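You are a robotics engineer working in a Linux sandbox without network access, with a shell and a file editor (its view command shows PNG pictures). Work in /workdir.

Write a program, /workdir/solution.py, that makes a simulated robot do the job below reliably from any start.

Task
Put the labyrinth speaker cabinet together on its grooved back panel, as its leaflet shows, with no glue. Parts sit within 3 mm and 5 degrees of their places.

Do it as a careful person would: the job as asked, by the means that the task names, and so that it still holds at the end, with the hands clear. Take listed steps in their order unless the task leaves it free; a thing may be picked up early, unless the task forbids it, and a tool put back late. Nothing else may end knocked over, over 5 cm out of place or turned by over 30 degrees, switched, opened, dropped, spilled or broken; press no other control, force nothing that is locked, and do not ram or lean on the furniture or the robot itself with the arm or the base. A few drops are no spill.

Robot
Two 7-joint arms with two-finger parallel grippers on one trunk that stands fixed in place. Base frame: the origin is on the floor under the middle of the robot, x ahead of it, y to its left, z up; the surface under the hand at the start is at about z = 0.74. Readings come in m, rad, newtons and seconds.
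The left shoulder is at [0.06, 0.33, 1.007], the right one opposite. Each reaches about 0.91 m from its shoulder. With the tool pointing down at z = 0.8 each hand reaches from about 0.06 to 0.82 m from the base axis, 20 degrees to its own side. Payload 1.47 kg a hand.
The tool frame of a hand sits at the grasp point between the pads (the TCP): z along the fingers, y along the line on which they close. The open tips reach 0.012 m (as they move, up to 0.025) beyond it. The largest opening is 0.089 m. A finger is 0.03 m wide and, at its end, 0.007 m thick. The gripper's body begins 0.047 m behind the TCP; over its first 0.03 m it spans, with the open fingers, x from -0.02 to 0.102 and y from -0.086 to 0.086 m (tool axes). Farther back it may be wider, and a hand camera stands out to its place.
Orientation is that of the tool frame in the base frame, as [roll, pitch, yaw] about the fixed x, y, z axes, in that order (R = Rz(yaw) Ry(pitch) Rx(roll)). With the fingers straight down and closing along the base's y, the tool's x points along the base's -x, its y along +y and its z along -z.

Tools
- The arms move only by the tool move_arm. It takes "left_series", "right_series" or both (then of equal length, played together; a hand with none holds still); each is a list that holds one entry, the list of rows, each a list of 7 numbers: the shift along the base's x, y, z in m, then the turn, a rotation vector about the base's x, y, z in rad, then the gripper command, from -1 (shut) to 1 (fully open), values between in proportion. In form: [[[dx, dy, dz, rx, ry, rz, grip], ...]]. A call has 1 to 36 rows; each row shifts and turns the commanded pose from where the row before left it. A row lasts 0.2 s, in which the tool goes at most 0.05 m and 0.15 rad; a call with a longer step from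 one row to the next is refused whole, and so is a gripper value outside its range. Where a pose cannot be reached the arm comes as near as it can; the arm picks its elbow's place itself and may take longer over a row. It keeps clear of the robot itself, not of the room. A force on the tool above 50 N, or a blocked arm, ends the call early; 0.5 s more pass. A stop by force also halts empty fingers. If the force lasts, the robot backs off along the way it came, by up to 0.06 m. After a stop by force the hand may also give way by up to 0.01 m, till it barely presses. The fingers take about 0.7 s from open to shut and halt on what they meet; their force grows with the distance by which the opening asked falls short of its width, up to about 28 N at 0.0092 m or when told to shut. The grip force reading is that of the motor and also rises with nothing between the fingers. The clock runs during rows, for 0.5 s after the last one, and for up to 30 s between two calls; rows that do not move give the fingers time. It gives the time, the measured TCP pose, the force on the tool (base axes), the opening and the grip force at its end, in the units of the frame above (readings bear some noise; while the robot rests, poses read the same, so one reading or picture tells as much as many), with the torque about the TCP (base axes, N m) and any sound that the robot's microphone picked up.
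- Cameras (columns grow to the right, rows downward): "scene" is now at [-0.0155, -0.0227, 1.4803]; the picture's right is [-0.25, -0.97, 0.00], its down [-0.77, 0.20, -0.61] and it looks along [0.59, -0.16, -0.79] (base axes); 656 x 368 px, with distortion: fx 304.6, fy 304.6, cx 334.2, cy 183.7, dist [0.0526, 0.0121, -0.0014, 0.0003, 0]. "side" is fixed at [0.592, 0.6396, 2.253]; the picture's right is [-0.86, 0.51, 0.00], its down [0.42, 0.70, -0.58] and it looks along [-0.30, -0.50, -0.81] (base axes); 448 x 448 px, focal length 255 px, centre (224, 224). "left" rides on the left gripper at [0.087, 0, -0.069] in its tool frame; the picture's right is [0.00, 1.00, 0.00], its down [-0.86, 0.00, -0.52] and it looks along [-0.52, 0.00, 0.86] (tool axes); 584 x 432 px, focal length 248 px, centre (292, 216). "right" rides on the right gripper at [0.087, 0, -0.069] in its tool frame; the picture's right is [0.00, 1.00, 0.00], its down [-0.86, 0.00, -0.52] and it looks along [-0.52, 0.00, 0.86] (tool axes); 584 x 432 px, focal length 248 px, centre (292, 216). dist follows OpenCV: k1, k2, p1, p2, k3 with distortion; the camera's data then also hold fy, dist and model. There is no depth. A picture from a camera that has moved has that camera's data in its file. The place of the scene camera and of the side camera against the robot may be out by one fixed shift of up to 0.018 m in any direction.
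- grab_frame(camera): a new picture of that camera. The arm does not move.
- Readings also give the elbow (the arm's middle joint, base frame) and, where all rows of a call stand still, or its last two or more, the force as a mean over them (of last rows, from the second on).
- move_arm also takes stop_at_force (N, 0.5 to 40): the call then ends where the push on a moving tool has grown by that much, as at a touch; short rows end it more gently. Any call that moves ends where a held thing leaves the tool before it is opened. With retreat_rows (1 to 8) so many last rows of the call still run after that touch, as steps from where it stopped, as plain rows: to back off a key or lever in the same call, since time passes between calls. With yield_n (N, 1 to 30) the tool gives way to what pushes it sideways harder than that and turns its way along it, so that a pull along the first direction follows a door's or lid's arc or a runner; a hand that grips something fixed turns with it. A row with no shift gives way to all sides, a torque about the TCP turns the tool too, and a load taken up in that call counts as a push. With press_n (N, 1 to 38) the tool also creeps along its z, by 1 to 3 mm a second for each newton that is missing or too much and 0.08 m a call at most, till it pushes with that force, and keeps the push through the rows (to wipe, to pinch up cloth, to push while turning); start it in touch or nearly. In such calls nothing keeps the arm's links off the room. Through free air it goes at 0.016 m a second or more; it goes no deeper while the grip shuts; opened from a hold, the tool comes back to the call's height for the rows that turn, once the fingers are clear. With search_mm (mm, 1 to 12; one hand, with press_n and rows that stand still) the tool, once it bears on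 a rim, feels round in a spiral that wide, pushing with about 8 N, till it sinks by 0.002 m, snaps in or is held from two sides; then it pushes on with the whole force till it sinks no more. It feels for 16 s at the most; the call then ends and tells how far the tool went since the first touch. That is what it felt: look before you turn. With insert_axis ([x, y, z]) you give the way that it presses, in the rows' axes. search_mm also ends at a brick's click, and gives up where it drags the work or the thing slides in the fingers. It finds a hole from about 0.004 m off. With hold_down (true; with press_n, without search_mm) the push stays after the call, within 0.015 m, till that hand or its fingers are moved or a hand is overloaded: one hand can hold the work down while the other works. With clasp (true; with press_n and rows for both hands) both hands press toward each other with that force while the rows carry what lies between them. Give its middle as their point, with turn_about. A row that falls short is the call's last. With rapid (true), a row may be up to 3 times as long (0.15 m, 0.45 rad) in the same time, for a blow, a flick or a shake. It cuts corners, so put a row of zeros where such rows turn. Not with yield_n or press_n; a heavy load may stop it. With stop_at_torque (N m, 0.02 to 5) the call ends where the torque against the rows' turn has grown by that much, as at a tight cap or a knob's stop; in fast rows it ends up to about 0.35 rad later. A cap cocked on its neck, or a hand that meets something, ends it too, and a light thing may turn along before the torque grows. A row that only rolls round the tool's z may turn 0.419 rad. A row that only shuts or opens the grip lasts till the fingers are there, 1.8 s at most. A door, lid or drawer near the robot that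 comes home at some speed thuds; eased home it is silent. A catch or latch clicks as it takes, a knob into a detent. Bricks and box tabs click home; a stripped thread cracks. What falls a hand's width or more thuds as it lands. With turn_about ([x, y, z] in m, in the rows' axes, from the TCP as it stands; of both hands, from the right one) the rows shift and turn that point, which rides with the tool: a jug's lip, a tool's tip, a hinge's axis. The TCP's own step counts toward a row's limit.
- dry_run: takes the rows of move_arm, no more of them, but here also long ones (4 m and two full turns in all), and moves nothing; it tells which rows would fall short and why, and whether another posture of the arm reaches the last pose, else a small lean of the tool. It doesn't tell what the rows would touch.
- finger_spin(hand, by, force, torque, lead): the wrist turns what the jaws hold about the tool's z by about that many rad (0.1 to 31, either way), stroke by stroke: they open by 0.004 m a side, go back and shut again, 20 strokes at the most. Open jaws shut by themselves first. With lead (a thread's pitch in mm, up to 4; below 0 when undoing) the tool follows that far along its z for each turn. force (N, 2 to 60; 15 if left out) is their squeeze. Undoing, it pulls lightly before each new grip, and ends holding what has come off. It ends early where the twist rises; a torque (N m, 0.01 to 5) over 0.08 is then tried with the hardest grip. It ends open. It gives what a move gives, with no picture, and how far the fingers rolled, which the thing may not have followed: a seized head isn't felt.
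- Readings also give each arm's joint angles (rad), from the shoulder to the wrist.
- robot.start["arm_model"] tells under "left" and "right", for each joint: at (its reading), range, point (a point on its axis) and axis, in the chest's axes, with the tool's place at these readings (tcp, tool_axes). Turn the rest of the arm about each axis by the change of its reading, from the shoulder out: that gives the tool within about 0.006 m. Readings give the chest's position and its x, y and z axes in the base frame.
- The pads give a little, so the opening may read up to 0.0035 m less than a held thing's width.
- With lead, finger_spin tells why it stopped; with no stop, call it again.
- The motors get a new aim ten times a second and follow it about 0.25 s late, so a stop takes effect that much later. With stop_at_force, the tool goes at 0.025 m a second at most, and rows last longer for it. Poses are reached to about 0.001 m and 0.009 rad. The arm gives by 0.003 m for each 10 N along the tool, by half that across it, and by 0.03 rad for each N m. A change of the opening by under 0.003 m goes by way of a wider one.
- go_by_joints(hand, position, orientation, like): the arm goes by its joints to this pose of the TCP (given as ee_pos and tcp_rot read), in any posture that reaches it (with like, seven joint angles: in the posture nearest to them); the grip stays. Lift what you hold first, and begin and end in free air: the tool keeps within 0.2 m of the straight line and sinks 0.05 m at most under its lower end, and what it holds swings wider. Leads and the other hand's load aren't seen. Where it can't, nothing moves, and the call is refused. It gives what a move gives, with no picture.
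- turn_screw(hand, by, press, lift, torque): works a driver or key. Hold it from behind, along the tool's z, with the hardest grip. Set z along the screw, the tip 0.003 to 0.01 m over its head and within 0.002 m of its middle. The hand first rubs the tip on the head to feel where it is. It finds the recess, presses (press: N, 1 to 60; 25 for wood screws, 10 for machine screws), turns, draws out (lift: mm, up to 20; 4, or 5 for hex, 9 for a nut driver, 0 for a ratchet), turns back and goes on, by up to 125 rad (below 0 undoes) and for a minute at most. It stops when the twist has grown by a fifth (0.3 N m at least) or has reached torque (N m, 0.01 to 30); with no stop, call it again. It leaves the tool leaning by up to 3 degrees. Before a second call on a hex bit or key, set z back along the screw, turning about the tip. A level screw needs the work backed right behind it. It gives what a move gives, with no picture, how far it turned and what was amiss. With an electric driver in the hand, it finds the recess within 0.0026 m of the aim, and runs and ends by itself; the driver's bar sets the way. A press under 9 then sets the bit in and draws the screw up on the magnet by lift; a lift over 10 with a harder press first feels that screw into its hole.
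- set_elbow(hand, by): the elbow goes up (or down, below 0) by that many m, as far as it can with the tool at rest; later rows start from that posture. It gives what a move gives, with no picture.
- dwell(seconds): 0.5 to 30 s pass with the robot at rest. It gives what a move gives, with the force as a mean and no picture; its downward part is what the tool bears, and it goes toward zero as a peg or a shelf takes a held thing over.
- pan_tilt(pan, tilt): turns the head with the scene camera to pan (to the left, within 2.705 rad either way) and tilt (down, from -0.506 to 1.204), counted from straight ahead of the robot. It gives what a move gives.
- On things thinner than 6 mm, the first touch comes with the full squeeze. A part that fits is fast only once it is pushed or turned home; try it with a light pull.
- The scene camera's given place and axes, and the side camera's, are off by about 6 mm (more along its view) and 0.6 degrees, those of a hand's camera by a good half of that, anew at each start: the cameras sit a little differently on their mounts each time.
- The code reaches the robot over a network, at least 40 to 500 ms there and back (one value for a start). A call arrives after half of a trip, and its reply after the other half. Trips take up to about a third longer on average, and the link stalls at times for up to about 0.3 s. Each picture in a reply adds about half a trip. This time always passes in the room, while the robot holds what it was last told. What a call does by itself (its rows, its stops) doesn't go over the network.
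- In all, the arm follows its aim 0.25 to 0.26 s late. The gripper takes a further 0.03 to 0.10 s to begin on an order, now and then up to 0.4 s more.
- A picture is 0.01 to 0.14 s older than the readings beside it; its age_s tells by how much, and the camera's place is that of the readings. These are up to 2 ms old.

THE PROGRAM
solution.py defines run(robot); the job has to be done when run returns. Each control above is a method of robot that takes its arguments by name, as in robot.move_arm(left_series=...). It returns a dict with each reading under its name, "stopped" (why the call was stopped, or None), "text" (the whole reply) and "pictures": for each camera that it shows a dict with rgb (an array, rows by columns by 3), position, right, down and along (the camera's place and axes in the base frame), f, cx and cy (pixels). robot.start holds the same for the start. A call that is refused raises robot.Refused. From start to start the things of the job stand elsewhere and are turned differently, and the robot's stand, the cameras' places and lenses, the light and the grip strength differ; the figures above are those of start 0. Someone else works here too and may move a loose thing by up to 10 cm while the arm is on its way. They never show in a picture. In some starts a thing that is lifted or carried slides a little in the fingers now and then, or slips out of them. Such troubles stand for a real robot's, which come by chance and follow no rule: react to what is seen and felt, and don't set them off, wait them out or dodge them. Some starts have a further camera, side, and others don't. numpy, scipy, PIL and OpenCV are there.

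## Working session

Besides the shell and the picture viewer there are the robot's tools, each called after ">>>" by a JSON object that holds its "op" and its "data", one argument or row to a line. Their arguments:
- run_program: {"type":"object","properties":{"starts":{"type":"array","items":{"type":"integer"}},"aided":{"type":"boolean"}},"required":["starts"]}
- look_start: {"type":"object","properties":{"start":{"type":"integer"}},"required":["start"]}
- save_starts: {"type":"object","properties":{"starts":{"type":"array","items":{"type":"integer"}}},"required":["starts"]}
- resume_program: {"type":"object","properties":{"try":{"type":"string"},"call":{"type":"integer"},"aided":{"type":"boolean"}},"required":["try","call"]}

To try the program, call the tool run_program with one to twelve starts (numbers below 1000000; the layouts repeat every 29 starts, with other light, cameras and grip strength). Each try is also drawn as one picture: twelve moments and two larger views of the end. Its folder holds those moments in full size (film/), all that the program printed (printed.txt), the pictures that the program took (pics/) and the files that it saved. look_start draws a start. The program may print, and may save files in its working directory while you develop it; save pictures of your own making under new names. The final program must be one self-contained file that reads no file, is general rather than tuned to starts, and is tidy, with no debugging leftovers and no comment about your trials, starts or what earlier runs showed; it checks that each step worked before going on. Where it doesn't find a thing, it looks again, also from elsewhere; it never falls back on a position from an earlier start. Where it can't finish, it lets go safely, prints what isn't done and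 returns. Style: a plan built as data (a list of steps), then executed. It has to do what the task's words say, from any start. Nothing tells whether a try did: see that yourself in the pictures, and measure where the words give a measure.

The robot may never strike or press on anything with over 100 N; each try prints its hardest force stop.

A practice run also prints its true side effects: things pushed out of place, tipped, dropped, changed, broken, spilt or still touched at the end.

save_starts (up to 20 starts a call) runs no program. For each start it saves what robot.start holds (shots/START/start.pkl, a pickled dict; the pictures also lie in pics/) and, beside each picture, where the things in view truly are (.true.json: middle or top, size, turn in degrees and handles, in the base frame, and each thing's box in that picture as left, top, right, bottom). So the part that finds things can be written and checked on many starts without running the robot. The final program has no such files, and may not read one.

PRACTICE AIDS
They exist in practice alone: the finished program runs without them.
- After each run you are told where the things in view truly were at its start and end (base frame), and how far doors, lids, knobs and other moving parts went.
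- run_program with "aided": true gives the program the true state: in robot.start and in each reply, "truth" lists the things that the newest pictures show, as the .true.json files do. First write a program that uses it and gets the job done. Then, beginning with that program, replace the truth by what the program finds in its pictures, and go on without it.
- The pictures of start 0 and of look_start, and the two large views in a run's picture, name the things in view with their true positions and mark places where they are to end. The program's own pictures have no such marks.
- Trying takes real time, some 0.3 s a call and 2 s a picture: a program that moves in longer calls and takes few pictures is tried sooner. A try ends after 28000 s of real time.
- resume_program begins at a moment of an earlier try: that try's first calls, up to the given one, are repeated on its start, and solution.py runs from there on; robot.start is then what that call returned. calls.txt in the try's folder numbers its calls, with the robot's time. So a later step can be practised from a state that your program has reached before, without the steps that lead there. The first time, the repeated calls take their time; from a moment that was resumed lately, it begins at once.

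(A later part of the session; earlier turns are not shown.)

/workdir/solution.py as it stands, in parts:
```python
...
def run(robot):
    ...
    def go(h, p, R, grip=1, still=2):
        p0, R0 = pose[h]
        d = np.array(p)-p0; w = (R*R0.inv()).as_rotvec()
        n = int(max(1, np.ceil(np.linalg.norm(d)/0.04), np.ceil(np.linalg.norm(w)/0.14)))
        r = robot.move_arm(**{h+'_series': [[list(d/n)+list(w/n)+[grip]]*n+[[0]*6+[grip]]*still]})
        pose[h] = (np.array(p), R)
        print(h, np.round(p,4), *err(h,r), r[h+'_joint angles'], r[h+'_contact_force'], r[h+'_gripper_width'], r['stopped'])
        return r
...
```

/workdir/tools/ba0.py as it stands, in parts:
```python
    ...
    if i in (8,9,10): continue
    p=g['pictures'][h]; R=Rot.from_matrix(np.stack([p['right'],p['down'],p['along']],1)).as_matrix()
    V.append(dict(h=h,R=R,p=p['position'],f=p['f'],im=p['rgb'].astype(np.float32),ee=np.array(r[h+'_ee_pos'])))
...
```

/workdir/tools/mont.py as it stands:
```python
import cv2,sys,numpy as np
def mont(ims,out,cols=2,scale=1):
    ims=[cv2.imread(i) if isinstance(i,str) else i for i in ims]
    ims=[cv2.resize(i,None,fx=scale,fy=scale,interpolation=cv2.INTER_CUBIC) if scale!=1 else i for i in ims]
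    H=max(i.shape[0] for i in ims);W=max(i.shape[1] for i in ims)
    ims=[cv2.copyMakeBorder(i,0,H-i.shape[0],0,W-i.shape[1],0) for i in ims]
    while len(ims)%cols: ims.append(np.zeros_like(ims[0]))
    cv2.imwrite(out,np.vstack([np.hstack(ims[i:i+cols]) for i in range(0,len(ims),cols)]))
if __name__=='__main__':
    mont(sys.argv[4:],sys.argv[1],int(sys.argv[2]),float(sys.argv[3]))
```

```bash
mkdir -p /workdir/src; cd /workdir/src; cat > a_base.py <<'E'
"""Assembles the labyrinth speaker cabinet on its grooved back panel."""
import itertools
from dataclasses import dataclass, field

import cv2
import numpy as np
from scipy.ndimage import gaussian_filter1d
from scipy.spatial.transform import Rotation

MM = 1e-3
DEG = np.pi / 180
TABLE = 0.74
UP = np.array([0.0, 0.0, 1.0])
DOWNWARD = np.diag([-1.0, 1.0, -1.0])


class Trouble(Exception):
    """A step did not go as intended."""


# ---------------------------------------------------------------- geometry

def spin(vector):
    return Rotation.from_rotvec(vector).as_matrix()


def turn_of(matrix):
    return Rotation.from_matrix(matrix[:3, :3]).as_rotvec()


def pose(place=(0, 0, 0), yaw=0.0, axes=None):
    T = np.eye(4)
    T[:3, :3] = spin(UP * yaw) if axes is None else axes
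    T[:3, 3] = place
    return T


def twist(step):
    return pose(step[:3], axes=spin(step[3:]))


def inverse(T):
    return pose(-T[:3, :3].T @ T[:3, 3], axes=T[:3, :3].T)


def apply(T, points):
    return np.asarray(points, float) @ T[:3, :3].T + T[:3, 3]


def shifted(T, shift):
    return pose(T[:3, 3] + shift, axes=T[:3, :3])


def raised(T, height):
    return shifted(T, UP * height)


def unit(vector):
    return vector / np.maximum(np.linalg.norm(vector, axis=-1, keepdims=True), 1e-12)


def wrap(angle, period=2 * np.pi):
    return (angle + period / 2) % period - period / 2


def yaw_of(T):
    return np.arctan2(T[1, 0], T[0, 0])


def gap(A, B):
    """The shift and the turn, in base axes, that lead from pose A to pose B."""
    return B[:3, 3] - A[:3, 3], turn_of(B[:3, :3] @ A[:3, :3].T)


def tool_axes(heading, lean=(0, 0, 0)):
    return spin(lean) @ spin(UP * heading) @ DOWNWARD


def heading_and_lean(T):
    axis = np.cross(-UP, T[:3, 2])
    lean = unit(axis) * np.arctan2(np.linalg.norm(axis), -T[2, 2])
    return yaw_of(spin(-lean) @ T[:3, :3] @ DOWNWARD), lean
E
cat > b_shapes.py <<'E'


# ---------------------------------------------------------------- the kit's shapes

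class Shape:
    """A box with sampled edges. An edge has a tangent, the normals of the two faces that meet
    in it, their widths, and a flag that says that the first face is the brighter one."""

    def __init__(self, name, size_mm):
        self.name = name
        self.half = np.array(size_mm) * MM / 2
        self.rows = []

    def outline(self, points_mm, height, depth, bright=False):
        """Adds a closed edge of the top face, which lies to the left of it."""
        points = [np.array([x * MM, y * MM, height]) for x, y in points_mm]
        for a, b in zip(points, points[1:] + points[:1]):
            self.edge(a, b, UP, np.cross(unit(b - a), UP), 1.0, depth, bright)
        return self

    def hole(self, x, y, radius, bright=True):
        angles = -np.linspace(0, 2 * np.pi, int(max(16, 2.5 * radius)), endpoint=False)
        for out in np.stack([np.cos(angles), np.sin(angles), 0 * angles], 1):
            point = np.array([x * MM, y * MM, self.half[2]]) + out * radius * MM
            self.rows.append(np.r_[point, np.cross(out, UP), UP, -out, 1.0, 1.0, bright])
        return self

    def edge(self, a, b, first, second, first_width, second_width, bright=False):
        length = np.linalg.norm(b - a)
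        count = int(max(length / (3 * MM), min(length / (1.2 * MM), 7), 1))
        margin = min(1.5 * MM, length / 2)
        for along in np.linspace(margin, length - margin, count):
            point = a + unit(b - a) * along
            self.rows.append(np.r_[point, np.cross(first, second), first, second,
                                   first_width, second_width, bright])

    def box_edges(self):
        axes = np.eye(3)
        for i, j, k in ((2, 0, 1), (2, 1, 0), (0, 1, 2)):
            for si, sj in itertools.product((1, -1), repeat=2):
                middle = axes[i] * si * self.half[i] + axes[j] * sj * self.half[j]
                reach = axes[k] * self.half[k]
                self.edge(middle - reach, middle + reach, axes[i] * si, axes[j] * sj,
                          2 * self.half[j], 2 * self.half[i])
        return self

    def edges(self, eye):
        return np.array(self.rows)


class Rod(Shape):
    """A round rod along z, whose outline depends on where it is seen from."""

    def edges(self, eye):
        radius, end = self.half[0], self.half[2]
        flat = np.hypot(eye[0], eye[1])
        facing, aside = np.arctan2(eye[1], eye[0]), np.arccos(min(radius / flat, 1.0))
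        rows = []
        for side in (1, -1):
            out = np.array([np.cos(facing + side * aside), np.sin(facing + side * aside), 0])
            for z in np.linspace(-end + 2 * MM, end - 2 * MM, 20):
                rows.append(np.r_[out * radius + UP * z, UP, unit(eye), unit(eye), 1.0, 1.0, 0])
        for side in (1, -1):
            middle = facing + (np.pi if side * eye[2] > end else 0)
            for angle in middle + np.linspace(-0.9, 0.9, 9):
                out = np.array([np.cos(angle), np.sin(angle), 0])
                point = out * radius + UP * side * end
                rows.append(np.r_[point, np.cross(UP, out), unit(eye), unit(eye), 1.0, 1.0, 0])
        return np.array(rows)


def rectangle(x, y):
    return [(-x, -y), (x, -y), (x, y), (-x, y)]


def make_panel():
    shape = Shape('back panel', (240, 160, 15))
    x, y, w, e = 102.8, 62.8, 4.7, 25.4
    inner = [(-x, -y), (-38 - w, -y), (-38 - w, e), (-38 + w, e), (-38 + w, -y),
             (62 - w, -y), (62 - w, e), (62 + w, e), (62 + w, -y), (x, -y), (x, y),
             (12 + w, y), (12 + w, -e), (12 - w, -e), (12 - w, y), (-x, y)]
    top = shape.half[2]
    shape.outline(rectangle(120, 80), top, 15 * MM, True)
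    shape.outline(rectangle(115.2, 75.2)[::-1], top, 1.0, True)
    return shape.outline(inner, top, 1.0, True)


def make_baffle():
    shape = Shape('baffle', (240, 160, 12))
    top = shape.half[2]
    shape.outline(rectangle(120, 80), top, 12 * MM)
    shape.outline([(71.3, -42), (71.3, 42), (76, 47), (94, 47), (98.7, 42), (98.7, -42),
                   (94, -47), (76, -47)], top, 1.0, True)
    for x, y in rectangle(85, 69):
        shape.hole(x, y, 3.3)
    return shape.hole(-72.3, 0, 26.5)


PANEL = make_panel()
BAFFLE = make_baffle()
DIVIDER = Shape('divider', (88, 9, 60)).box_edges()
SHORT_WALL = Shape('short wall', (125, 12, 60)).box_edges()
LONG_WALL = Shape('long wall', (230, 12, 60)).box_edges().hole(-85, 0, 3.2).hole(85, 0, 3.2)
DAMPER = Shape('damper', (39, 46, 46)).box_edges()
DOWEL = Rod('dowel', (6, 6, 30))
BLOCK = Shape('dowel block', (150, 40, 20)).box_edges()
RACK = Shape('rack', (80, 280, 20)).box_edges()
REST = Shape('panel rest', (120, 100, 28))


@dataclass(eq=False)
class Body:
    shape: Shape
    T: np.ndarray
    holder: object = None

    def where(self, tools=None):
        """The pose in the base frame; T is relative to the tool while a hand holds the body."""
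        if self.holder is None:
            return self.T
        return (self.holder.T if tools is None else tools[self.holder.name]) @ self.T
E
cat > c_vision.py <<'E'


# ---------------------------------------------------------------- cameras and edge fitting

CAMERA_MOUNT = pose((0.0867, 0, -0.0693), axes=spin((0, -31.12 * DEG, 0)) @ spin(UP * np.pi / 2))


def gripper_boxes(opening):
    """The gripper as (pose, half size) boxes in the tool frame."""
    half = opening / 2
    tip = finger_reach(opening)
    spans = [((-0.04, 0.04), (-0.05, 0.05), (-0.16, -0.075))]
    for side in (1, -1):
        spans += [((-0.016, 0.016), (side * half, side * (half + 0.008)), (tip - 0.02, tip)),
                  ((-0.016, 0.016), (side * half, side * (half + 0.014)), (tip - 0.06, tip - 0.02)),
                  ((-0.018, 0.018), (side * half, side * (half + 0.03)), (tip - 0.10, tip - 0.05))]
    return [(pose(np.mean(s, axis=1)), np.abs(np.diff(s, axis=1))[:, 0] / 2) for s in spans]


def finger_reach(opening):
    return np.interp(opening, (0, 0.022, 0.044, 0.089), (0.025, 0.0245, 0.0225, 0.012))


def blocked(eye, points, boxes):
    """Tells for each point whether a box lies between it and the eye."""
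    hidden = np.zeros(len(points), bool)
    for T, half in boxes:
        start = apply(inverse(T), eye)
        step = (points - eye) @ T[:3, :3]
        step[np.abs(step) < 1e-9] = 1e-9
        a, b = (-half - start) / step, (half - start) / step
        enter, leave = np.minimum(a, b).max(1), np.maximum(a, b).min(1)
        hidden |= (enter < leave) & (leave > 0) & (enter < 1 - 1.5 * MM / np.linalg.norm(step, axis=1))
    return hidden


class View:
    """A picture of a hand's camera, with the state of both hands when it was taken."""

    def __init__(self, arm, picture, arms):
        self.arm = arm
        self.image = np.asarray(picture['rgb'], np.float32)
        self.focal = picture['f']
        self.centre = np.array([picture['cx'], picture['cy']]) - 0.5
        self.tools = {a.name: a.T.copy() for a in arms}
        given = np.stack([picture['right'], picture['down'], picture['along']], 1)
        self.tools[arm.name][:3, :3] = spin(turn_of(given)) @ CAMERA_MOUNT[:3, :3].T
        self.hands = [(self.tools[a.name] @ T, half + 1.5 * MM)
                      for a in arms for T, half in gripper_boxes(a.opening)]

    @property
    def camera(self):
        return self.tools[self.arm.name] @ self.arm.mount

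    def project(self, points):
        q = apply(inverse(self.camera), points)
        return q[..., :2] / np.maximum(q[..., 2:], 1e-3) * self.focal + self.centre

    def in_frame(self, pixels, margin=4):
        return ((pixels[..., 0] > margin) & (pixels[..., 0] < self.image.shape[1] - 1 - margin)
                & (pixels[..., 1] > margin) & (pixels[..., 1] < self.image.shape[0] - 55))

    def sample(self, pixels, image=None):
        pixels = pixels.astype(np.float32)
        return cv2.remap(self.image if image is None else image, pixels[..., 0], pixels[..., 1],
                         cv2.INTER_CUBIC, borderMode=cv2.BORDER_REPLICATE)

    def visible_edges(self, body, others):
        """The body's edge samples that show: body points, pixels, normals and brightness flags."""
        T = body.where(self.tools)
        eye = self.camera[:3, 3]
        rows = body.shape.edges(apply(inverse(T), eye))
        points, first, second = apply(T, rows[:, :3]), rows[:, 6:9] @ T[:3, :3].T, rows[:, 9:12] @ T[:3, :3].T
        pixels = self.project(points)
        along = unit(self.project(points + rows[:, 3:6] @ T[:3, :3].T * 1e-4) - pixels)
        normals = np.stack([along[:, 1], -along[:, 0]], 1)
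        sight = eye - points
        scale = self.focal / (sight ** 2).sum(1)
        widths = [(face * sight).sum(1) * scale * rows[:, column]
                  for face, column in ((first, 12), (second, 13))]
        sliver = ((widths[0] > 0.6) & (widths[0] < 2.5)) | ((widths[1] > 0.6) & (widths[1] < 2.5))
        keep = (np.maximum(*widths) > 2.5) & ~sliver & self.in_frame(pixels)
        keep &= (widths[0] > 0) | (rows[:, 14] == 0)
        boxes = self.hands + [(b.where(self.tools), b.shape.half + 0.5 * MM) for b in others if b is not body]
        keep[keep] = ~blocked(eye, points[keep], boxes)
        return rows[keep, :3], pixels[keep], normals[keep], rows[keep, 14] > 0

    def edge_profiles(self, pixels, normals, bright, reach):
        """Edge strength across each edge sample, at the returned offsets in pixels."""
        step = 0.25 if reach < 3 else 0.5
        offsets = np.arange(-reach - 2, reach + 2.01, step)
        line = pixels[:, None] + normals[:, None] * offsets[None, :, None]
        along = np.stack([-normals[:, 1], normals[:, 0]], 1)[:, None]
        colours = sum(self.sample(line + along * k) for k in (-1, 0, 1)) / 3
        slope = gaussian_filter1d(colours, 0.65 / step, axis=1, order=1) / step
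        strength = np.sqrt((slope ** 2).mean(2))
        strength[bright[:, None] & (slope[..., :2].mean(2) < 0)] = 0
        level = colours.mean(2).mean(1, keepdims=True)
        return offsets, strength / (1.5 + 0.02 * level)

    def find_edges(self, pixels, normals, bright, reach):
        """For each edge sample, the offset of the best edge within reach, and whether there is one."""
        offsets, strength = self.edge_profiles(pixels, normals, bright, reach)
        left, middle, right = strength[:, :-2], strength[:, 1:-1], strength[:, 2:]
        peak = (middle >= left) & (middle > right) & (middle > 1) & (np.abs(offsets[1:-1]) <= reach)
        merit = peak * np.sqrt(middle) * np.exp(-0.5 * (offsets[1:-1] / reach) ** 2)
        pick = np.arange(len(merit)), merit.argmax(1)
        a, b, c = left[pick], middle[pick], right[pick]
        fine = 0.5 * (a - c) / np.minimum(a - 2 * b + c, -1e-6) * (offsets[1] - offsets[0])
        return offsets[1:-1][pick[1]] + fine, merit[pick] > 0


@dataclass
class Fit:
    support: float
    count: int
    spread: np.ndarray


ON_TABLE = np.array([0.01, 0.01, 1e-6, 1e-6, 1e-6, 0.1])
FREE = np.array([0.01, 0.01, 0.01, 0.1, 0.1, 0.1])
MOUNT_PLAY = np.array([0.004, 0.004, 0.006, 0.007, 0.007, 0.007])


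def fit(body, views, others, play=ON_TABLE, reaches=(6, 4, 3, 2, 1.5, 1.5), calibrate=()):
    """Moves the body, within its play, till its edges lie on those in the pictures. The camera
    mounts of the arms in calibrate are adjusted along with it."""
    start = body.T.copy()
    size = 6 + 6 * len(calibrate)
    prior = np.diag(np.concatenate([play] + [MOUNT_PLAY] * len(calibrate)) ** -2.0)
    result = Fit(0.0, 0, play)
    for reach in reaches:
        slopes, misses, total = [], [], 0
        for view in views:
            points, pixels, normals, bright = view.visible_edges(body, others)
            total += len(points)
            if not len(points):
                continue
            offsets, found = view.find_edges(pixels, normals, bright, reach)
            points, normals = points[found], normals[found]
            relative = inverse(view.camera) @ body.where(view.tools)
            q = apply(relative, points)
            pull = np.c_[normals, -(normals * q[:, :2]).sum(1) / q[:, 2]] * view.focal / q[:, 2:]
            local = pull @ relative[:3, :3]
            slope = np.zeros((len(points), size))
            slope[:, :6] = np.c_[local, np.cross(points, local)]
            if view.arm in calibrate:
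                first = 6 + 6 * calibrate.index(view.arm)
                slope[:, first:first + 6] = -np.c_[pull, np.cross(q, pull)]
            slopes.append(slope)
            misses.append(offsets[found])
        if sum(map(len, misses)) < 6:
            return Fit(0.0, total, play)
        slope, miss = np.vstack(slopes), np.concatenate(misses)
        moved = [inverse(start) @ body.T] + [inverse(CAMERA_MOUNT) @ arm.mount for arm in calibrate]
        moved = np.concatenate([np.r_[T[:3, 3], turn_of(T)] for T in moved])
        step = np.zeros(size)
        for scale in np.geomspace(reach / 2, max(reach / 6, 0.3), 6):
            weight = 1 / (1 + ((miss - slope @ step) / scale) ** 2)
            normal = slope.T @ (slope * weight[:, None]) + prior
            step = np.linalg.solve(normal, slope.T @ (miss * weight) - prior @ moved)
        body.T = body.T @ twist(step[:6])
        for i, arm in enumerate(calibrate):
            arm.mount = arm.mount @ twist(step[6 + 6 * i:12 + 6 * i])
        support = np.sum(np.abs(miss - slope @ step) < 0.8) / total
        result = Fit(support, total, np.sqrt(np.diag(np.linalg.inv(normal))[:6]))
    return result
E
cat > d_arm.py <<'E'


# ---------------------------------------------------------------- arms

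WIDEST = 0.089


class Arm:
    def __init__(self, robot, name, report):
        self.robot, self.name, self.report = robot, name, report
        self.side = 1 if name == 'left' else -1
        self.shoulder = np.array([0.06, 0.33 * self.side, 1.007])
        self.mount = CAMERA_MOUNT.copy()
        self.read(robot.start)
        self.aim = self.T.copy()
        self.grip = WIDEST

    def read(self, reply):
        def get(key):
            return np.array(reply[f'{self.name}_{key}'], float)

        self.T = pose(get('ee_pos'), axes=Rotation.from_euler('xyz', get('tcp_rot')).as_matrix())
        self.force = get('mean force' if f'{self.name}_mean force' in reply else 'contact_force')
        self.torque = get('torque')
        self.opening = float(get('gripper_width'))
        self.joints = get('joint angles')

    def bearing(self, T):
        offset = T[:3, 3] - self.shoulder
        return np.arctan2(offset[1], offset[0])

    def wrist_angle(self, T):
        """Roughly the last joint's angle at this pose."""
        return wrap(self.side * (heading_and_lean(T)[0] - self.bearing(T)) - np.pi + 0.25)

    def spare_reach(self, T):
        """How far the arm is from being stretched at this pose."""
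        offset = T[:3, 3] - 0.247 * T[:3, 2] - self.shoulder
        along = offset @ T[:3, 2]
        across = np.linalg.norm(offset - along * T[:3, 2])
        return 0.649 - np.hypot(along, across - 0.076)

    def send(self, poses, still=2, **options):
        """Leads the tool through poses that lie a row apart, and returns the reply."""
        grip = float(np.clip(2 * self.grip / WIDEST - 1, -1, 1))
        poses = list(poses)
        poses += [poses[-1] if poses else self.aim] * still
        for first in range(0, len(poses), 36):
            batch = poses[first:first + 36]
            rows = [[float(v) for v in np.concatenate(gap(a, b))] + [grip]
                    for a, b in zip([self.aim] + batch, batch)]
            reply = self.robot.move_arm(**{f'{self.name}_series': [rows]}, **options)
            self.report(reply)
            self.aim = batch[-1]
            shift, turn = gap(self.T, self.aim)
            if reply['stopped'] or np.linalg.norm(shift) > 5 * MM or np.linalg.norm(turn) > 0.04:
                self.aim = self.T.copy()
                break
        return reply

    def line(self, start, goal, speed=0.04, extra_turn=0.0):
        (heading, lean), (end_heading, end_lean) = heading_and_lean(start), heading_and_lean(goal)
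        turn = wrap(end_heading - heading) + extra_turn
        shift = goal[:3, 3] - start[:3, 3]
        swing = abs(turn) + np.linalg.norm(end_lean - lean)
        count = int(np.ceil(max(np.linalg.norm(shift) / speed, swing / min(0.14, 6 * speed), 1)))
        return [pose(start[:3, 3] + shift * s, axes=tool_axes(heading + turn * s, lean + (end_lean - lean) * s))
                for s in np.arange(1, count + 1) / count]

    def move(self, goal, speed=0.02, **options):
        return self.send(self.line(self.aim, goal, speed), **options)

    def swing(self, goal):
        """The path to a pose, turning the way round that the wrist allows."""
        now = self.joints[6] + wrap(self.wrist_angle(self.aim) - self.joints[6])
        turn = wrap(heading_and_lean(goal)[0] - heading_and_lean(self.aim)[0])
        arrival = now + self.side * (turn - self.bearing(goal) + self.bearing(self.aim))
        laps = np.round((self.wrist_angle(goal) - arrival) / (2 * np.pi))
        return self.line(self.aim, goal, extra_turn=self.side * 2 * np.pi * laps)

    def set_grip(self, opening):
        self.grip = opening
        return self.send([], still=3)
E
cat > ../tools/dev.py <<'E'
import sys, os, pickle, time
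import numpy as np, cv2
def draw(view, bodies, others=None, scale=2, ns=None):
    im=cv2.resize(np.clip(view.image,0,255).astype(np.uint8)[...,::-1],None,fx=scale,fy=scale,interpolation=cv2.INTER_CUBIC).copy()
    for b in bodies:
        pts,pix,nor,br=view.visible_edges(b,bodies if others is None else others)
        if not len(pts): continue
        off,f=view.find_edges(pix,nor,br,1.5)
        for p,o,k in zip(pix,off,f):
            q=(p+.5)*scale-.5
            cv2.circle(im,(int(round(q[0]*16)),int(round(q[1]*16))),14,(0,255,0) if k and abs(o)<.8 else (0,0,255),-1,cv2.LINE_AA,4)
    return im
E
cat > ../build.sh <<'E'
#!/bin/bash
cd /workdir; cat src/[a-w]_*.py "$@" > solution.py; python3 -m py_compile solution.py && wc -l solution.py
E
chmod +x ../build.sh; mkdir -p ../exp; cat > ../exp/common.py <<'E'


import sys, pickle
sys.path.insert(0, '/workdir/tools')
from dev import draw
np.set_printoptions(suppress=True, precision=2, linewidth=200)


class Rig:
    def __init__(self, robot):
        self.robot = robot
        self.arms = [Arm(robot, n, self.report) for n in ('left', 'right')]
        self.left, self.right = self.arms
        self.n = 0

    def report(self, reply):
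        for a in self.arms:
            a.read(reply)
        extra = [l for l in reply['text'].split('\n') if not l.startswith(('left_', 'right_', 'time_s', 'chest', 'head', 'left joints', 'right joints'))]
        if extra: print('   !', extra)

    def shot(self, arm):
        return View(arm, self.robot.grab_frame(camera=arm.name)['pictures'][arm.name], self.arms)

    def go(self, arm, T):
        arm.send(arm.swing(T))
        s, t = gap(arm.T, T)
        if np.linalg.norm(s) > 0.003: print('short', arm.name, s * 1000, t, arm.joints)

    def look(self, arm, target, heading, pitch, dist):
        R = spin(UP * heading) @ spin((0, pitch, 0)) @ DOWNWARD
        C = pose(axes=R) @ CAMERA_MOUNT
        self.go(arm, pose(np.array(target) - unit(C[:3, 2] - 0.2 * C[:3, 1]) * dist - C[:3, 3], axes=R))
        return self.shot(arm)

    def save(self, view, bodies, name, others=None):
        self.n += 1
        cv2.imwrite(f'dbg{self.n:02d}_{name}.png', draw(view, bodies, others))


def show(name, T):
    print(name, T[:3, 3] * 1000, Rotation.from_matrix(T[:3, :3]).as_euler('xyz', degrees=True))


def layout0():
    B = {}
    B['panel'] = Body(PANEL, pose((.498, -.093, .7475), -26 * DEG))
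    B['baffle'] = Body(BAFFLE, pose((.589, -.308, .774), -84 * DEG))
    B['rack'] = Body(RACK, pose((.669, .244, .75), -68 * DEG))
    for i, s in enumerate([DIVIDER] * 3 + [SHORT_WALL] * 2 + [LONG_WALL] * 2):
        B[f'b{i}'] = Body(s, B['rack'].T @ pose((0, .04 * (i - 3), .028)))
    B['f0'] = Body(DAMPER, pose((.735, .003, .763), 159 * DEG))
    B['f1'] = Body(DAMPER, pose((.514, .1, .763), -142 * DEG))
    B['block'] = Body(BLOCK, pose((.74, -.219, .75), -106 * DEG))
    for i in range(4):
        B[f'd{i}'] = Body(DOWEL, B['block'].T @ pose((.036 * (i - 1.5), 0, .014)))
    return B


def calibrate(g, B):
    c = B['panel'].T[:3, 3]
    views = []
    g.go(g.left, pose((.4, .45, 1.0), axes=tool_axes(40 * DEG)))
    for h, p, d in ((0, 20, .26), (-90, 10, .2), (-180, 20, .22), (-250, 10, .26)):
        views.append(g.look(g.right, c, h * DEG, p * DEG, d))
    g.go(g.right, pose((.4, -.45, 1.0), axes=tool_axes(-90 * DEG)))
    for h, p, d in ((0, 10, .26), (90, 10, .2), (170, 20, .22), (250, 10, .26)):
        views.append(g.look(g.left, c, h * DEG, p * DEG, d))
    f = fit(B['panel'], views, list(B.values()), ON_TABLE, (12, 10, 8, 6, 4, 3, 2, 1.5, 1.5), g.arms)
    print(f); show('panel', B['panel'].T)
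    for a in g.arms: show(a.name, inverse(CAMERA_MOUNT) @ a.mount)
    return views
E
cat > ../exp/e1.py <<'E'


def run(robot):
    g = Rig(robot); B = layout0(); L, R = g.arms; ALL = list(B.values())
    calibrate(g, B)
    g.go(L, pose((.42, .25, 1.0), axes=tool_axes(60 * DEG)))
    # gripper shape
    out = []
    Rl = spin(UP * -90 * DEG) @ spin((0, -45 * DEG, 0)) @ DOWNWARD
    g.go(L, pose((.42, .12, 1.0), axes=Rl))
    for h in (-90, -180):
        g.go(R, pose((.42, -.08, .95), axes=tool_axes(h * DEG)))
        for w in (.089, .06, .03, 0):
            R.set_grip(w); R.set_grip(w); v = g.shot(L)
            out.append((v.image.astype(np.uint8), v.camera, R.T.copy(), R.opening, v.focal))
    pickle.dump(out, open('grip.pkl', 'wb'))
    g.go(L, pose((.42, .35, 1.0), axes=tool_axes(30 * DEG)))
    R.set_grip(.089)
    b = B['baffle']
    vs = [g.look(R, b.T[:3, 3], h * DEG, 20 * DEG, .24) for h in (-180, -90)]
    print(fit(b, vs, ALL)); show('baffle', b.T)
    for v in vs: g.save(v, ALL, 'baffle')
    pickle.dump(([a.mount for a in g.arms], {k: x.T for k, x in B.items()}), open('state.pkl', 'wb'))
    for name, local, heading, w in (('slot', (.1093, 0), 90, .034), ('round', (-.0723, -.051), 0, .080)):
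        G = b.T @ pose((*local, -.006 + 0.024 - 0.003), axes=tool_axes(heading * DEG))
        if abs(R.wrist_angle(G)) > 1.6: G = G @ pose(yaw=np.pi)
        if name == 'round': G = shifted(G, b.T[:3, 1] * 0.004)
        R.set_grip(w); g.go(R, raised(G, .08)); R.move(G, .01, stop_at_force=8)
        print('free', R.force, R.torque)
        R.set_grip(0); R.set_grip(0); print('shut', R.opening, R.force, R.torque); G = R.T.copy()
        R.move(raised(R.aim, .05), .005); print('up', R.opening, R.force, R.torque)
        b.holder, T0 = R, b.T; b.T = inverse(G) @ b.T; H0 = b.T.copy()
        for k in range(3):
            v = g.shot(R); print(fit(b, [v], ALL, FREE, (20, 14, 10, 6, 4, 3, 2, 1.5))); show('in hand', inverse(H0) @ b.T); g.save(v, ALL, name)
            g.report(robot.dwell(seconds=5)); print(R.force, R.torque)
        R.move(G, .005, stop_at_force=8); R.set_grip(w); R.move(raised(G, .08))
        b.holder, b.T = None, T0
        vs = [g.look(R, b.T[:3, 3], -90 * DEG, 20 * DEG, .24)]
        print(fit(b, vs, ALL)); show('baffle', b.T)
E
cd ..; ./build.sh exp/common.py exp/e1.py
```

```text
564 solution.py
```

>>> {"op": "run_program", "data": {
  "starts": [0]
}}

```text
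start 0: the program ran to its end; ended at 178 s after 87 calls; force stops 0; side effects: none; picture: runs/007_start0/film.png
truly, at the start (base frame, m): grooved back panel middle [0.498, -0.093, 0.747], turned -26.0 degrees; long wall middle [0.781, 0.288, 0.778], turned -68.0 degrees; long wall middle [0.744, 0.274, 0.778], turned -68.0 degrees; short wall middle [0.706, 0.259, 0.778], turned -68.0 degrees; short wall middle [0.669, 0.244, 0.778], turned -68.0 degrees; walnut divider middle [0.632, 0.229, 0.778], turned -68.0 degrees; walnut divider middle [0.595, 0.215, 0.778], turned -68.0 degrees; walnut divider middle [0.558, 0.2, 0.778], turned -68.0 degrees; foam damper middle [0.735, 0.003, 0.763], turned 159.0 degrees; foam damper middle [0.514, 0.1, 0.763], turned -142.0 degrees; short dowel middle [0.756, -0.167, 0.764], turned -106.0 degrees; short dowel middle [0.746, -0.202, 0.764], turned -106.0 degrees; short dowel middle [0.735, -0.236, 0.764], turned -106.0 degrees; short dowel middle [0.725, -0.271, 0.764], turned -106.0 degrees; bamboo baffle middle [0.589, -0.308, 0.774], turned -84.0 degrees; panel rest middle [0.588, -0.303, 0.754], turned -84.0 degrees
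truly, at the end (base frame, m): grooved back panel middle [0.498, -0.093, 0.747], turned -26.0 degrees; long wall middle [0.781, 0.288, 0.778], turned -68.0 degrees; long wall middle [0.744, 0.274, 0.778], turned -68.0 degrees; short wall middle [0.706, 0.259, 0.778], turned -68.0 degrees; short wall middle [0.669, 0.244, 0.778], turned -68.0 degrees; walnut divider middle [0.632, 0.229, 0.778], turned -68.0 degrees; walnut divider middle [0.595, 0.215, 0.778], turned -68.0 degrees; walnut divider middle [0.558, 0.2, 0.778], turned -68.0 degrees; foam damper middle [0.735, 0.003, 0.763], turned 159.0 degrees; foam damper middle [0.514, 0.1, 0.763], turned -142.0 degrees; short dowel middle [0.756, -0.167, 0.764], turned -106.0 degrees; short dowel middle [0.746, -0.202, 0.764], turned -106.0 degrees; short dowel middle [0.735, -0.236, 0.764], turned -106.0 degrees; short dowel middle [0.725, -0.271, 0.764], turned -106.0 degrees; bamboo baffle middle [0.594, -0.311, 0.774], turned -85.0 degrees; panel rest middle [0.588, -0.303, 0.754], turned -84.0 degrees
Fit(support=np.float64(0.9918080748976009), count=6836, spread=array([0., 0., 0., 0., 0., 0.]))
panel [497.66 -92.99 747.5 ] [  0.     0.   -26.04]
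left [-1.97 -1.5   4.03] [-0.15  0.11 -0.13]
right [ 3.53 -1.73 -6.18] [-0.23  0.25 -0.  ]
short left [-3.1 -0.8 -1.2] [ 0.01  0.   -0.  ] [ 1.44 -0.72 -0.96  2.26 -0.58  1.39 -1.36]
short left [-3.1  1.  -1.8] [-0. -0.  0.] [ 0.95 -0.41 -0.69  2.45  0.65  0.89  1.46]
Fit(support=np.float64(0.9457768508863399), count=959, spread=array([0., 0., 0., 0., 0., 0.]))
baffle [ 589.02 -308.13  774.  ] [ -0.     0.   -84.19]
free [-0.13  0.   -0.45] [ 0.   -0.02  0.01]
shut 0.0207 [ 0.13 -0.33  0.21] [-0.01 -0.01  0.02]
up 0.0207 [-0.45 -0.19 -2.72] [-0.28 -0.02  0.01]
Fit(support=np.float64(0.8860759493670886), count=158, spread=array([0., 0., 0., 0., 0., 0.]))
in hand [ 0.56  0.01 -0.67] [ 0.23 -0.49 -0.01]
[-0.08  0.03 -2.74] [-0.3  -0.04 -0.01]
Fit(support=np.float64(0.8860759493670886), count=158, spread=array([0., 0., 0., 0., 0., 0.]))
in hand [ 0.56  0.01 -0.77] [ 0.25 -0.55 -0.01]
[-0.06 -0.12 -2.62] [-0.28 -0.03  0.03]
Fit(support=np.float64(0.879746835443038), count=158, spread=array([0., 0., 0., 0., 0., 0.]))
in hand [ 0.56  0.02 -0.85] [ 0.24 -0.58 -0.01]
[ 0.01  0.18 -2.73] [-0.32 -0.04 -0.01]
Fit(support=np.float64(0.9652605459057072), count=403, spread=array([0., 0., 0., 0., 0., 0.]))
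baffle [ 589.47 -309.48  774.  ] [ -0.     0.   -84.01]
free [-0.15  0.12  0.04] [ 0.   -0.03 -0.01]
shut 0.0576 [-0.02 -0.2   0.17] [ 0.    0.03 -0.03]
up 0.0576 [-0.11  0.15 -2.95] [0.17 0.13 0.04]
Fit(support=np.float64(0.8907103825136612), count=183, spread=array([0., 0., 0., 0., 0., 0.]))
in hand [0.68 3.38 0.04] [-0.2   0.09 -0.89]
[ 0.13  0.02 -2.68] [0.17 0.14 0.01]
Fit(support=np.float64(0.8852459016393442), count=183, spread=array([0., 0., 0., 0., 0., 0.]))
in hand [0.69 3.39 0.01] [-0.21  0.1  -0.88]
[ 0.09 -0.02 -2.63] [ 0.15  0.15 -0.03]
Fit(support=np.float64(0.8797814207650273), count=183, spread=array([0., 0., 0., 0., 0., 0.]))
in hand [ 0.68  3.4  -0.04] [-0.22  0.14 -0.86]
[-0.03  0.01 -2.64] [0.2  0.22 0.  ]
short right [2.07 2.15 0.92] [0. 0. 0.] [-0.79  0.35  0.65  1.84  0.15  1.08 -1.8 ]
Fit(support=np.float64(0.948936170212766), count=470, spread=array([0., 0., 0., 0., 0., 0.]))
baffle [ 593.59 -311.22  774.  ] [ -0.     0.   -84.74]
```

```bash
cd /workdir/tools; python3 - <<'E'
import pickle,numpy as np,cv2
from mont import *
out=pickle.load(open('../runs/007_start0/grip.pkl','rb'))
ims=[]
for k,(im,C,T,w,f) in enumerate(out):
    s=3000; U,V=np.meshgrid((np.arange(600)-300)/s,(np.arange(600)-480)/s)
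    if k<4: P=np.stack([0*U+.015*np.sign((C[:3,3]-T[:3,3])@T[:3,0]),U,V],-1)
    else: P=np.stack([U,0*U+(w/2+.005)*np.sign((C[:3,3]-T[:3,3])@T[:3,1]),V],-1)
    W=P@T[:3,:3].T+T[:3,3]; q=(W-C[:3,3])@C[:3,:3]; u=(q[...,:2]/q[...,2:]*f+[291.5,215.5]).astype(np.float32)
    o=cv2.remap(im[...,::-1].copy(),u[...,0],u[...,1],cv2.INTER_CUBIC); o=((o/255)**.5*255).astype(np.uint8)
    for i in range(0,600,30):
        for j in range(0,600,30): cv2.circle(o,(i,j),1,(0,0,255) if i!=300 and j!=480 else (255,0,0),-1)
    cv2.putText(o,str(w),(5,590),0,.8,(0,0,255),2); ims.append(o)
    print(w,(C[:3,3]-T[:3,3])@T[:3,:3])
mont([ims[i] for i in (0,2,3,4,6,7)],'../view/a.png',3,1)
import glob
mont(sorted(glob.glob('../runs/007_start0/dbg*'))[0:8:2],'../view/b.png',2,.7)
E
```

```text
0.0889 [ 0.30480235  0.00234038 -0.03640568]
0.0599 [ 0.30470272  0.00245091 -0.03640552]
0.0299 [ 0.30470272  0.00245091 -0.03640552]
0.0 [ 0.30470255  0.00245091 -0.03640422]
0.0887 [ 0.00172685 -0.30675924 -0.03591827]
0.0602 [ 0.00172667 -0.30685942 -0.03591941]
0.0298 [ 0.00172685 -0.30675924 -0.03591827]
0.0 [ 0.00172687 -0.30675942 -0.03591957]
```

View /workdir/view/a.png

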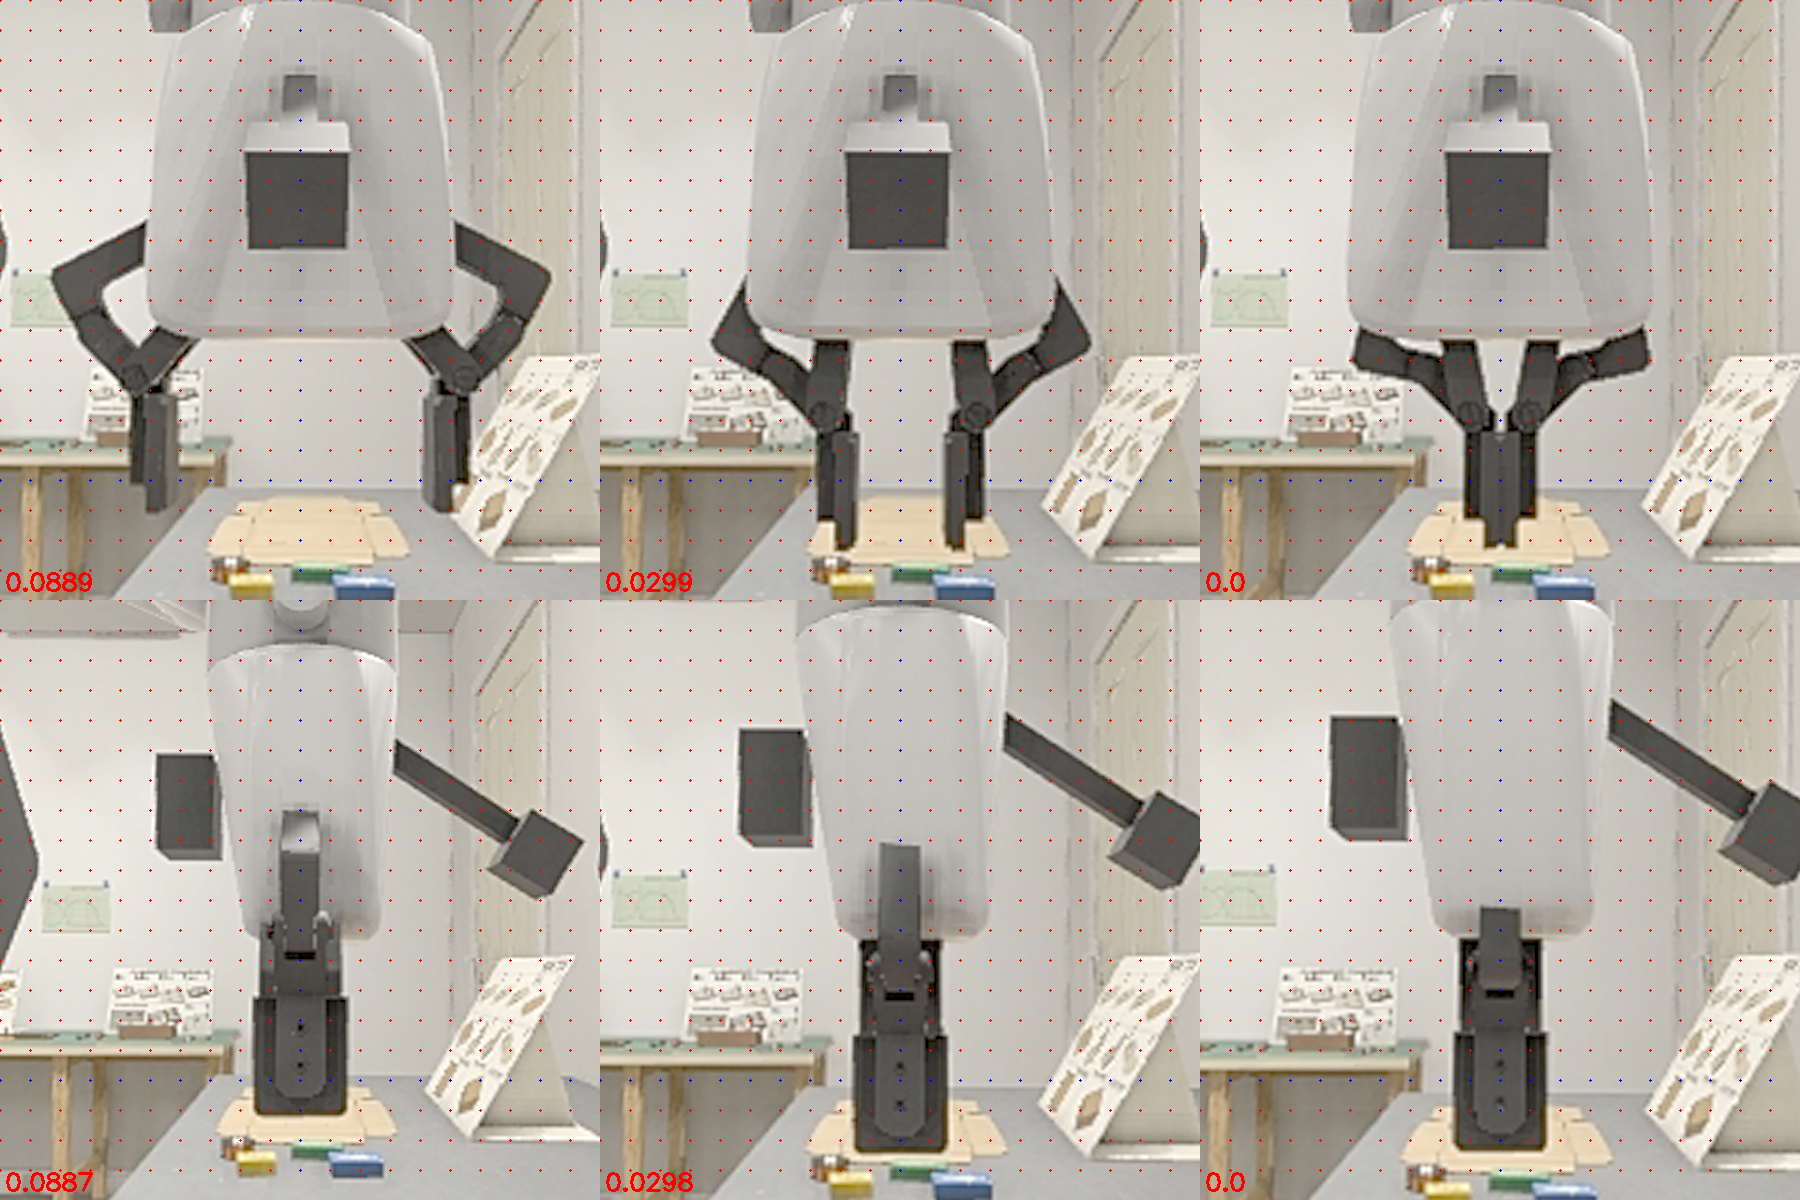

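View /workdir/view/b.png

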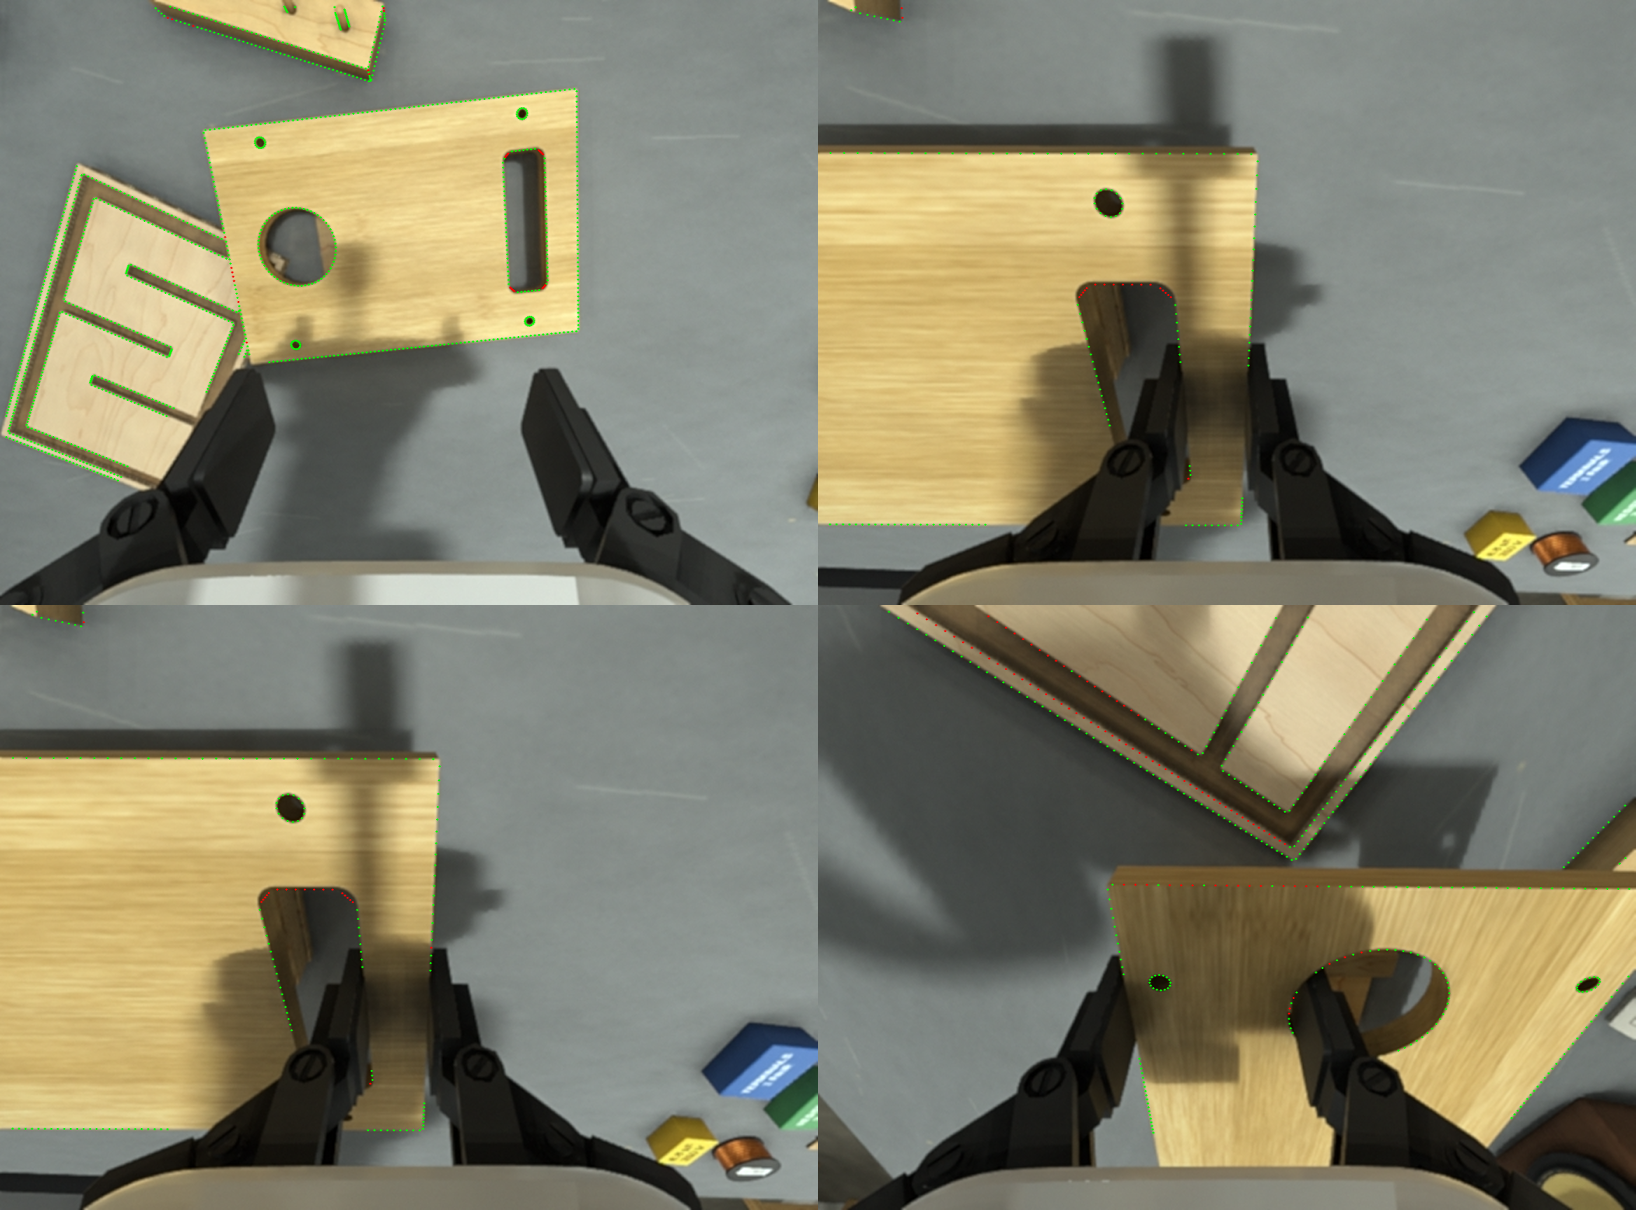

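```bash
cd /workdir; python3 - <<'E'
s=open('src/c_vision.py').read()
a=s.index('def gripper_boxes'); b=s.index('def blocked')
s=s[:a]+'''def finger_reach(opening):
    """How far the fingertips stand beyond the tool point."""
    return 0.0242 - (opening / 2 - 0.005) ** 2 / 0.125


def gripper_boxes(opening):
    """The gripper as (pose, half size) boxes in the tool frame."""
    half, tip = opening / 2 / MM, finger_reach(opening) / MM
    spans = [((-23, 23), (-52, 52), (-75, -47)), ((-48, 33), (-52, 52), (-170, -75)),
             ((60, 102), (-18, 18), (-100, -72))]
    for side in (1, -1):
        for width, thickness, back, front in ((15, 7, 9, 0), (15, 12, 40, 9), (14, 20, 50, 40), (10, 48, 90, 50)):
            spans.append(((-width, width), (side * half, side * (half + thickness)), (tip - back, tip - front)))
    return [(pose(np.mean(s, axis=1) * MM), np.ptp(s, axis=1) * MM / 2) for s in spans]


'''+s[b:]
s=s.replace("for a in arms for T, half in gripper_boxes(a.opening)]","for a in arms for T, half in gripper_boxes(a.opening)\n                      if a is not arm or T[0, 3] < 0.05]")
open('src/c_vision.py','w').write(s)
s=open('src/b_shapes.py').read()
s=s.replace('''    shape.outline([(71.3, -42), (71.3, 42), (76, 47), (94, 47), (98.7, 42), (98.7, -42),
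                   (94, -47), (76, -47)], top, 1.0, True)
''','''    for (x0, y0), (x1, y1) in (((71.3, -42), (71.3, 42)), ((77, 47.3), (93, 47.3)),
                               ((98.7, 42), (98.7, -42)), ((93, -47.3), (77, -47.3))):
        a, b = np.array([x0 * MM, y0 * MM, top]), np.array([x1 * MM, y1 * MM, top])
        shape.edge(a, b, UP, np.cross(unit(b - a), UP), 1.0, 1.0, True)
''')
open('src/b_shapes.py','w').write(s)
E
cat >> exp/common.py <<'E'


def servo(arm, goal, tol=0.25e-3, n=8, axis=None):
    arm.move(goal, .01)
    for k in range(n):
        s, t = gap(arm.T, goal)
        e = np.linalg.norm(s[:2]) if axis is None else abs(s @ axis)
        if e < tol: break
        arm.send([pose(arm.aim[:3, 3] + s * .8, axes=spin(t * .8) @ arm.aim[:3, :3])], still=1)
    s, t = gap(arm.T, goal)
    return k, s * 1000, t * 1000


def grab_board(g, arm, b, ALL, x=0, flip=False):
    c = b.T[:3, 3] + UP * .03
    G = b.T @ pose((x, 0, .03 - .025 + .024), axes=tool_axes(np.pi * flip))
    h = heading_and_lean(G)[0]
    arm.grip = .03
    g.go(arm, raised(G, .07)); v = g.shot(arm)
    print('fit', fit(b, [v], ALL, ON_TABLE * [.3, .3, 1, 1, 1, .3], (5, 4, 3, 2, 1.5))); show('board', b.T); g.save(v, ALL, 'rack')
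    G = b.T @ pose((x, 0, .03 - .025 + .024), axes=tool_axes(np.pi * flip))
    arm.move(G, .01, stop_at_force=8); print(servo(arm, G))
    arm.set_grip(0); print('shut', arm.opening, arm.force, arm.torque)
    b.holder = arm; b.T = inverse(arm.T) @ b.T; show('expected', b.T)
    arm.move(raised(arm.aim, .02), .004); print('up', arm.force, arm.torque)
    arm.move(raised(arm.aim, .07), .02)
    v = g.shot(arm); f = fit(b, [v], ALL, FREE * .3, (6, 4, 3, 2, 1.5)); print(f.support, f.count, f.spread * 1000); show('in hand', b.T); g.save(v, ALL, 'hand')
E
cat > exp/e2.py <<'E'


def run(robot):
    g = Rig(robot); B = layout0(); L, R = g.arms; ALL = list(B.values())
    ms, Ts = pickle.load(open('/workdir/runs/007_start0/state.pkl', 'rb'))
    L.mount, R.mount = ms; P = B['panel']; P.T = Ts['panel']
    g.go(R, pose((.4, -.45, 1.0), axes=tool_axes(-90 * DEG)))
    b = B['b0']
    grab_board(g, L, b, ALL, flip=True)
    seat = pose((-.038, -.0188, .0075 + .03), np.pi / 2)
    def tool(off=(0, 0, 0)): return P.T @ pose(off) @ seat @ inverse(b.T)
    print('wrist', L.wrist_angle(tool()))
    g.go(L, raised(tool(), .06))
    def refit(tag):
        v = g.shot(L); f = fit(P, [v], ALL, ON_TABLE, (4, 3, 2, 1.5)); print(f.support, f.count, f.spread * 1000); show('panel', P.T)
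        f = fit(b, [v], ALL, FREE * .3, (4, 3, 2, 1.5)); print(f.support, f.count, f.spread * 1000); show('in hand', b.T); g.save(v, ALL, tag)
        show('rel', inverse(P.T @ seat) @ b.where())
    refit('high')
    L.move(tool((0, 0, .003)), .01); refit('low')
    for off in (.002, .0012, .0008, .0005, -.0005, -.0008, 0):
        print('== offset', off)
        print(servo(L, tool((off, -.001, .002)), .15e-3, axis=P.T[:3, 0]))
        L.move(raised(L.aim, -.012), .002, stop_at_force=4)
        show('rel', inverse(P.T @ seat) @ b.where()); print(L.force, L.torque)
        g.report(robot.dwell(seconds=1)); print(L.force, L.torque)
        refit('in')
        if off: L.move(raised(L.aim, .010), .002); print('pull', L.force)
    for F in (5, 10, 20, 30):
        L.send([], still=10, press_n=F); print(F, L.force); show('rel', inverse(P.T @ seat) @ b.where())
    refit('pressed')
    L.aim = L.T.copy(); L.set_grip(.03); L.move(raised(L.aim, .06))
    b.holder = None; b.T = P.T @ pose((0, 0, -.006)) @ seat
    vs = [g.look(L, P.T[:3, 3], h * DEG, 10 * DEG, .2) for h in (20, 110)]
    print(fit(P, vs, ALL), fit(b, vs, ALL, FREE)); show('rel', inverse(P.T @ seat) @ b.T); show('panel', P.T)
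    for v in vs: g.save(v, ALL, 'end')
E
./build.sh exp/common.py exp/e2.py
```

```text
590 solution.py
```

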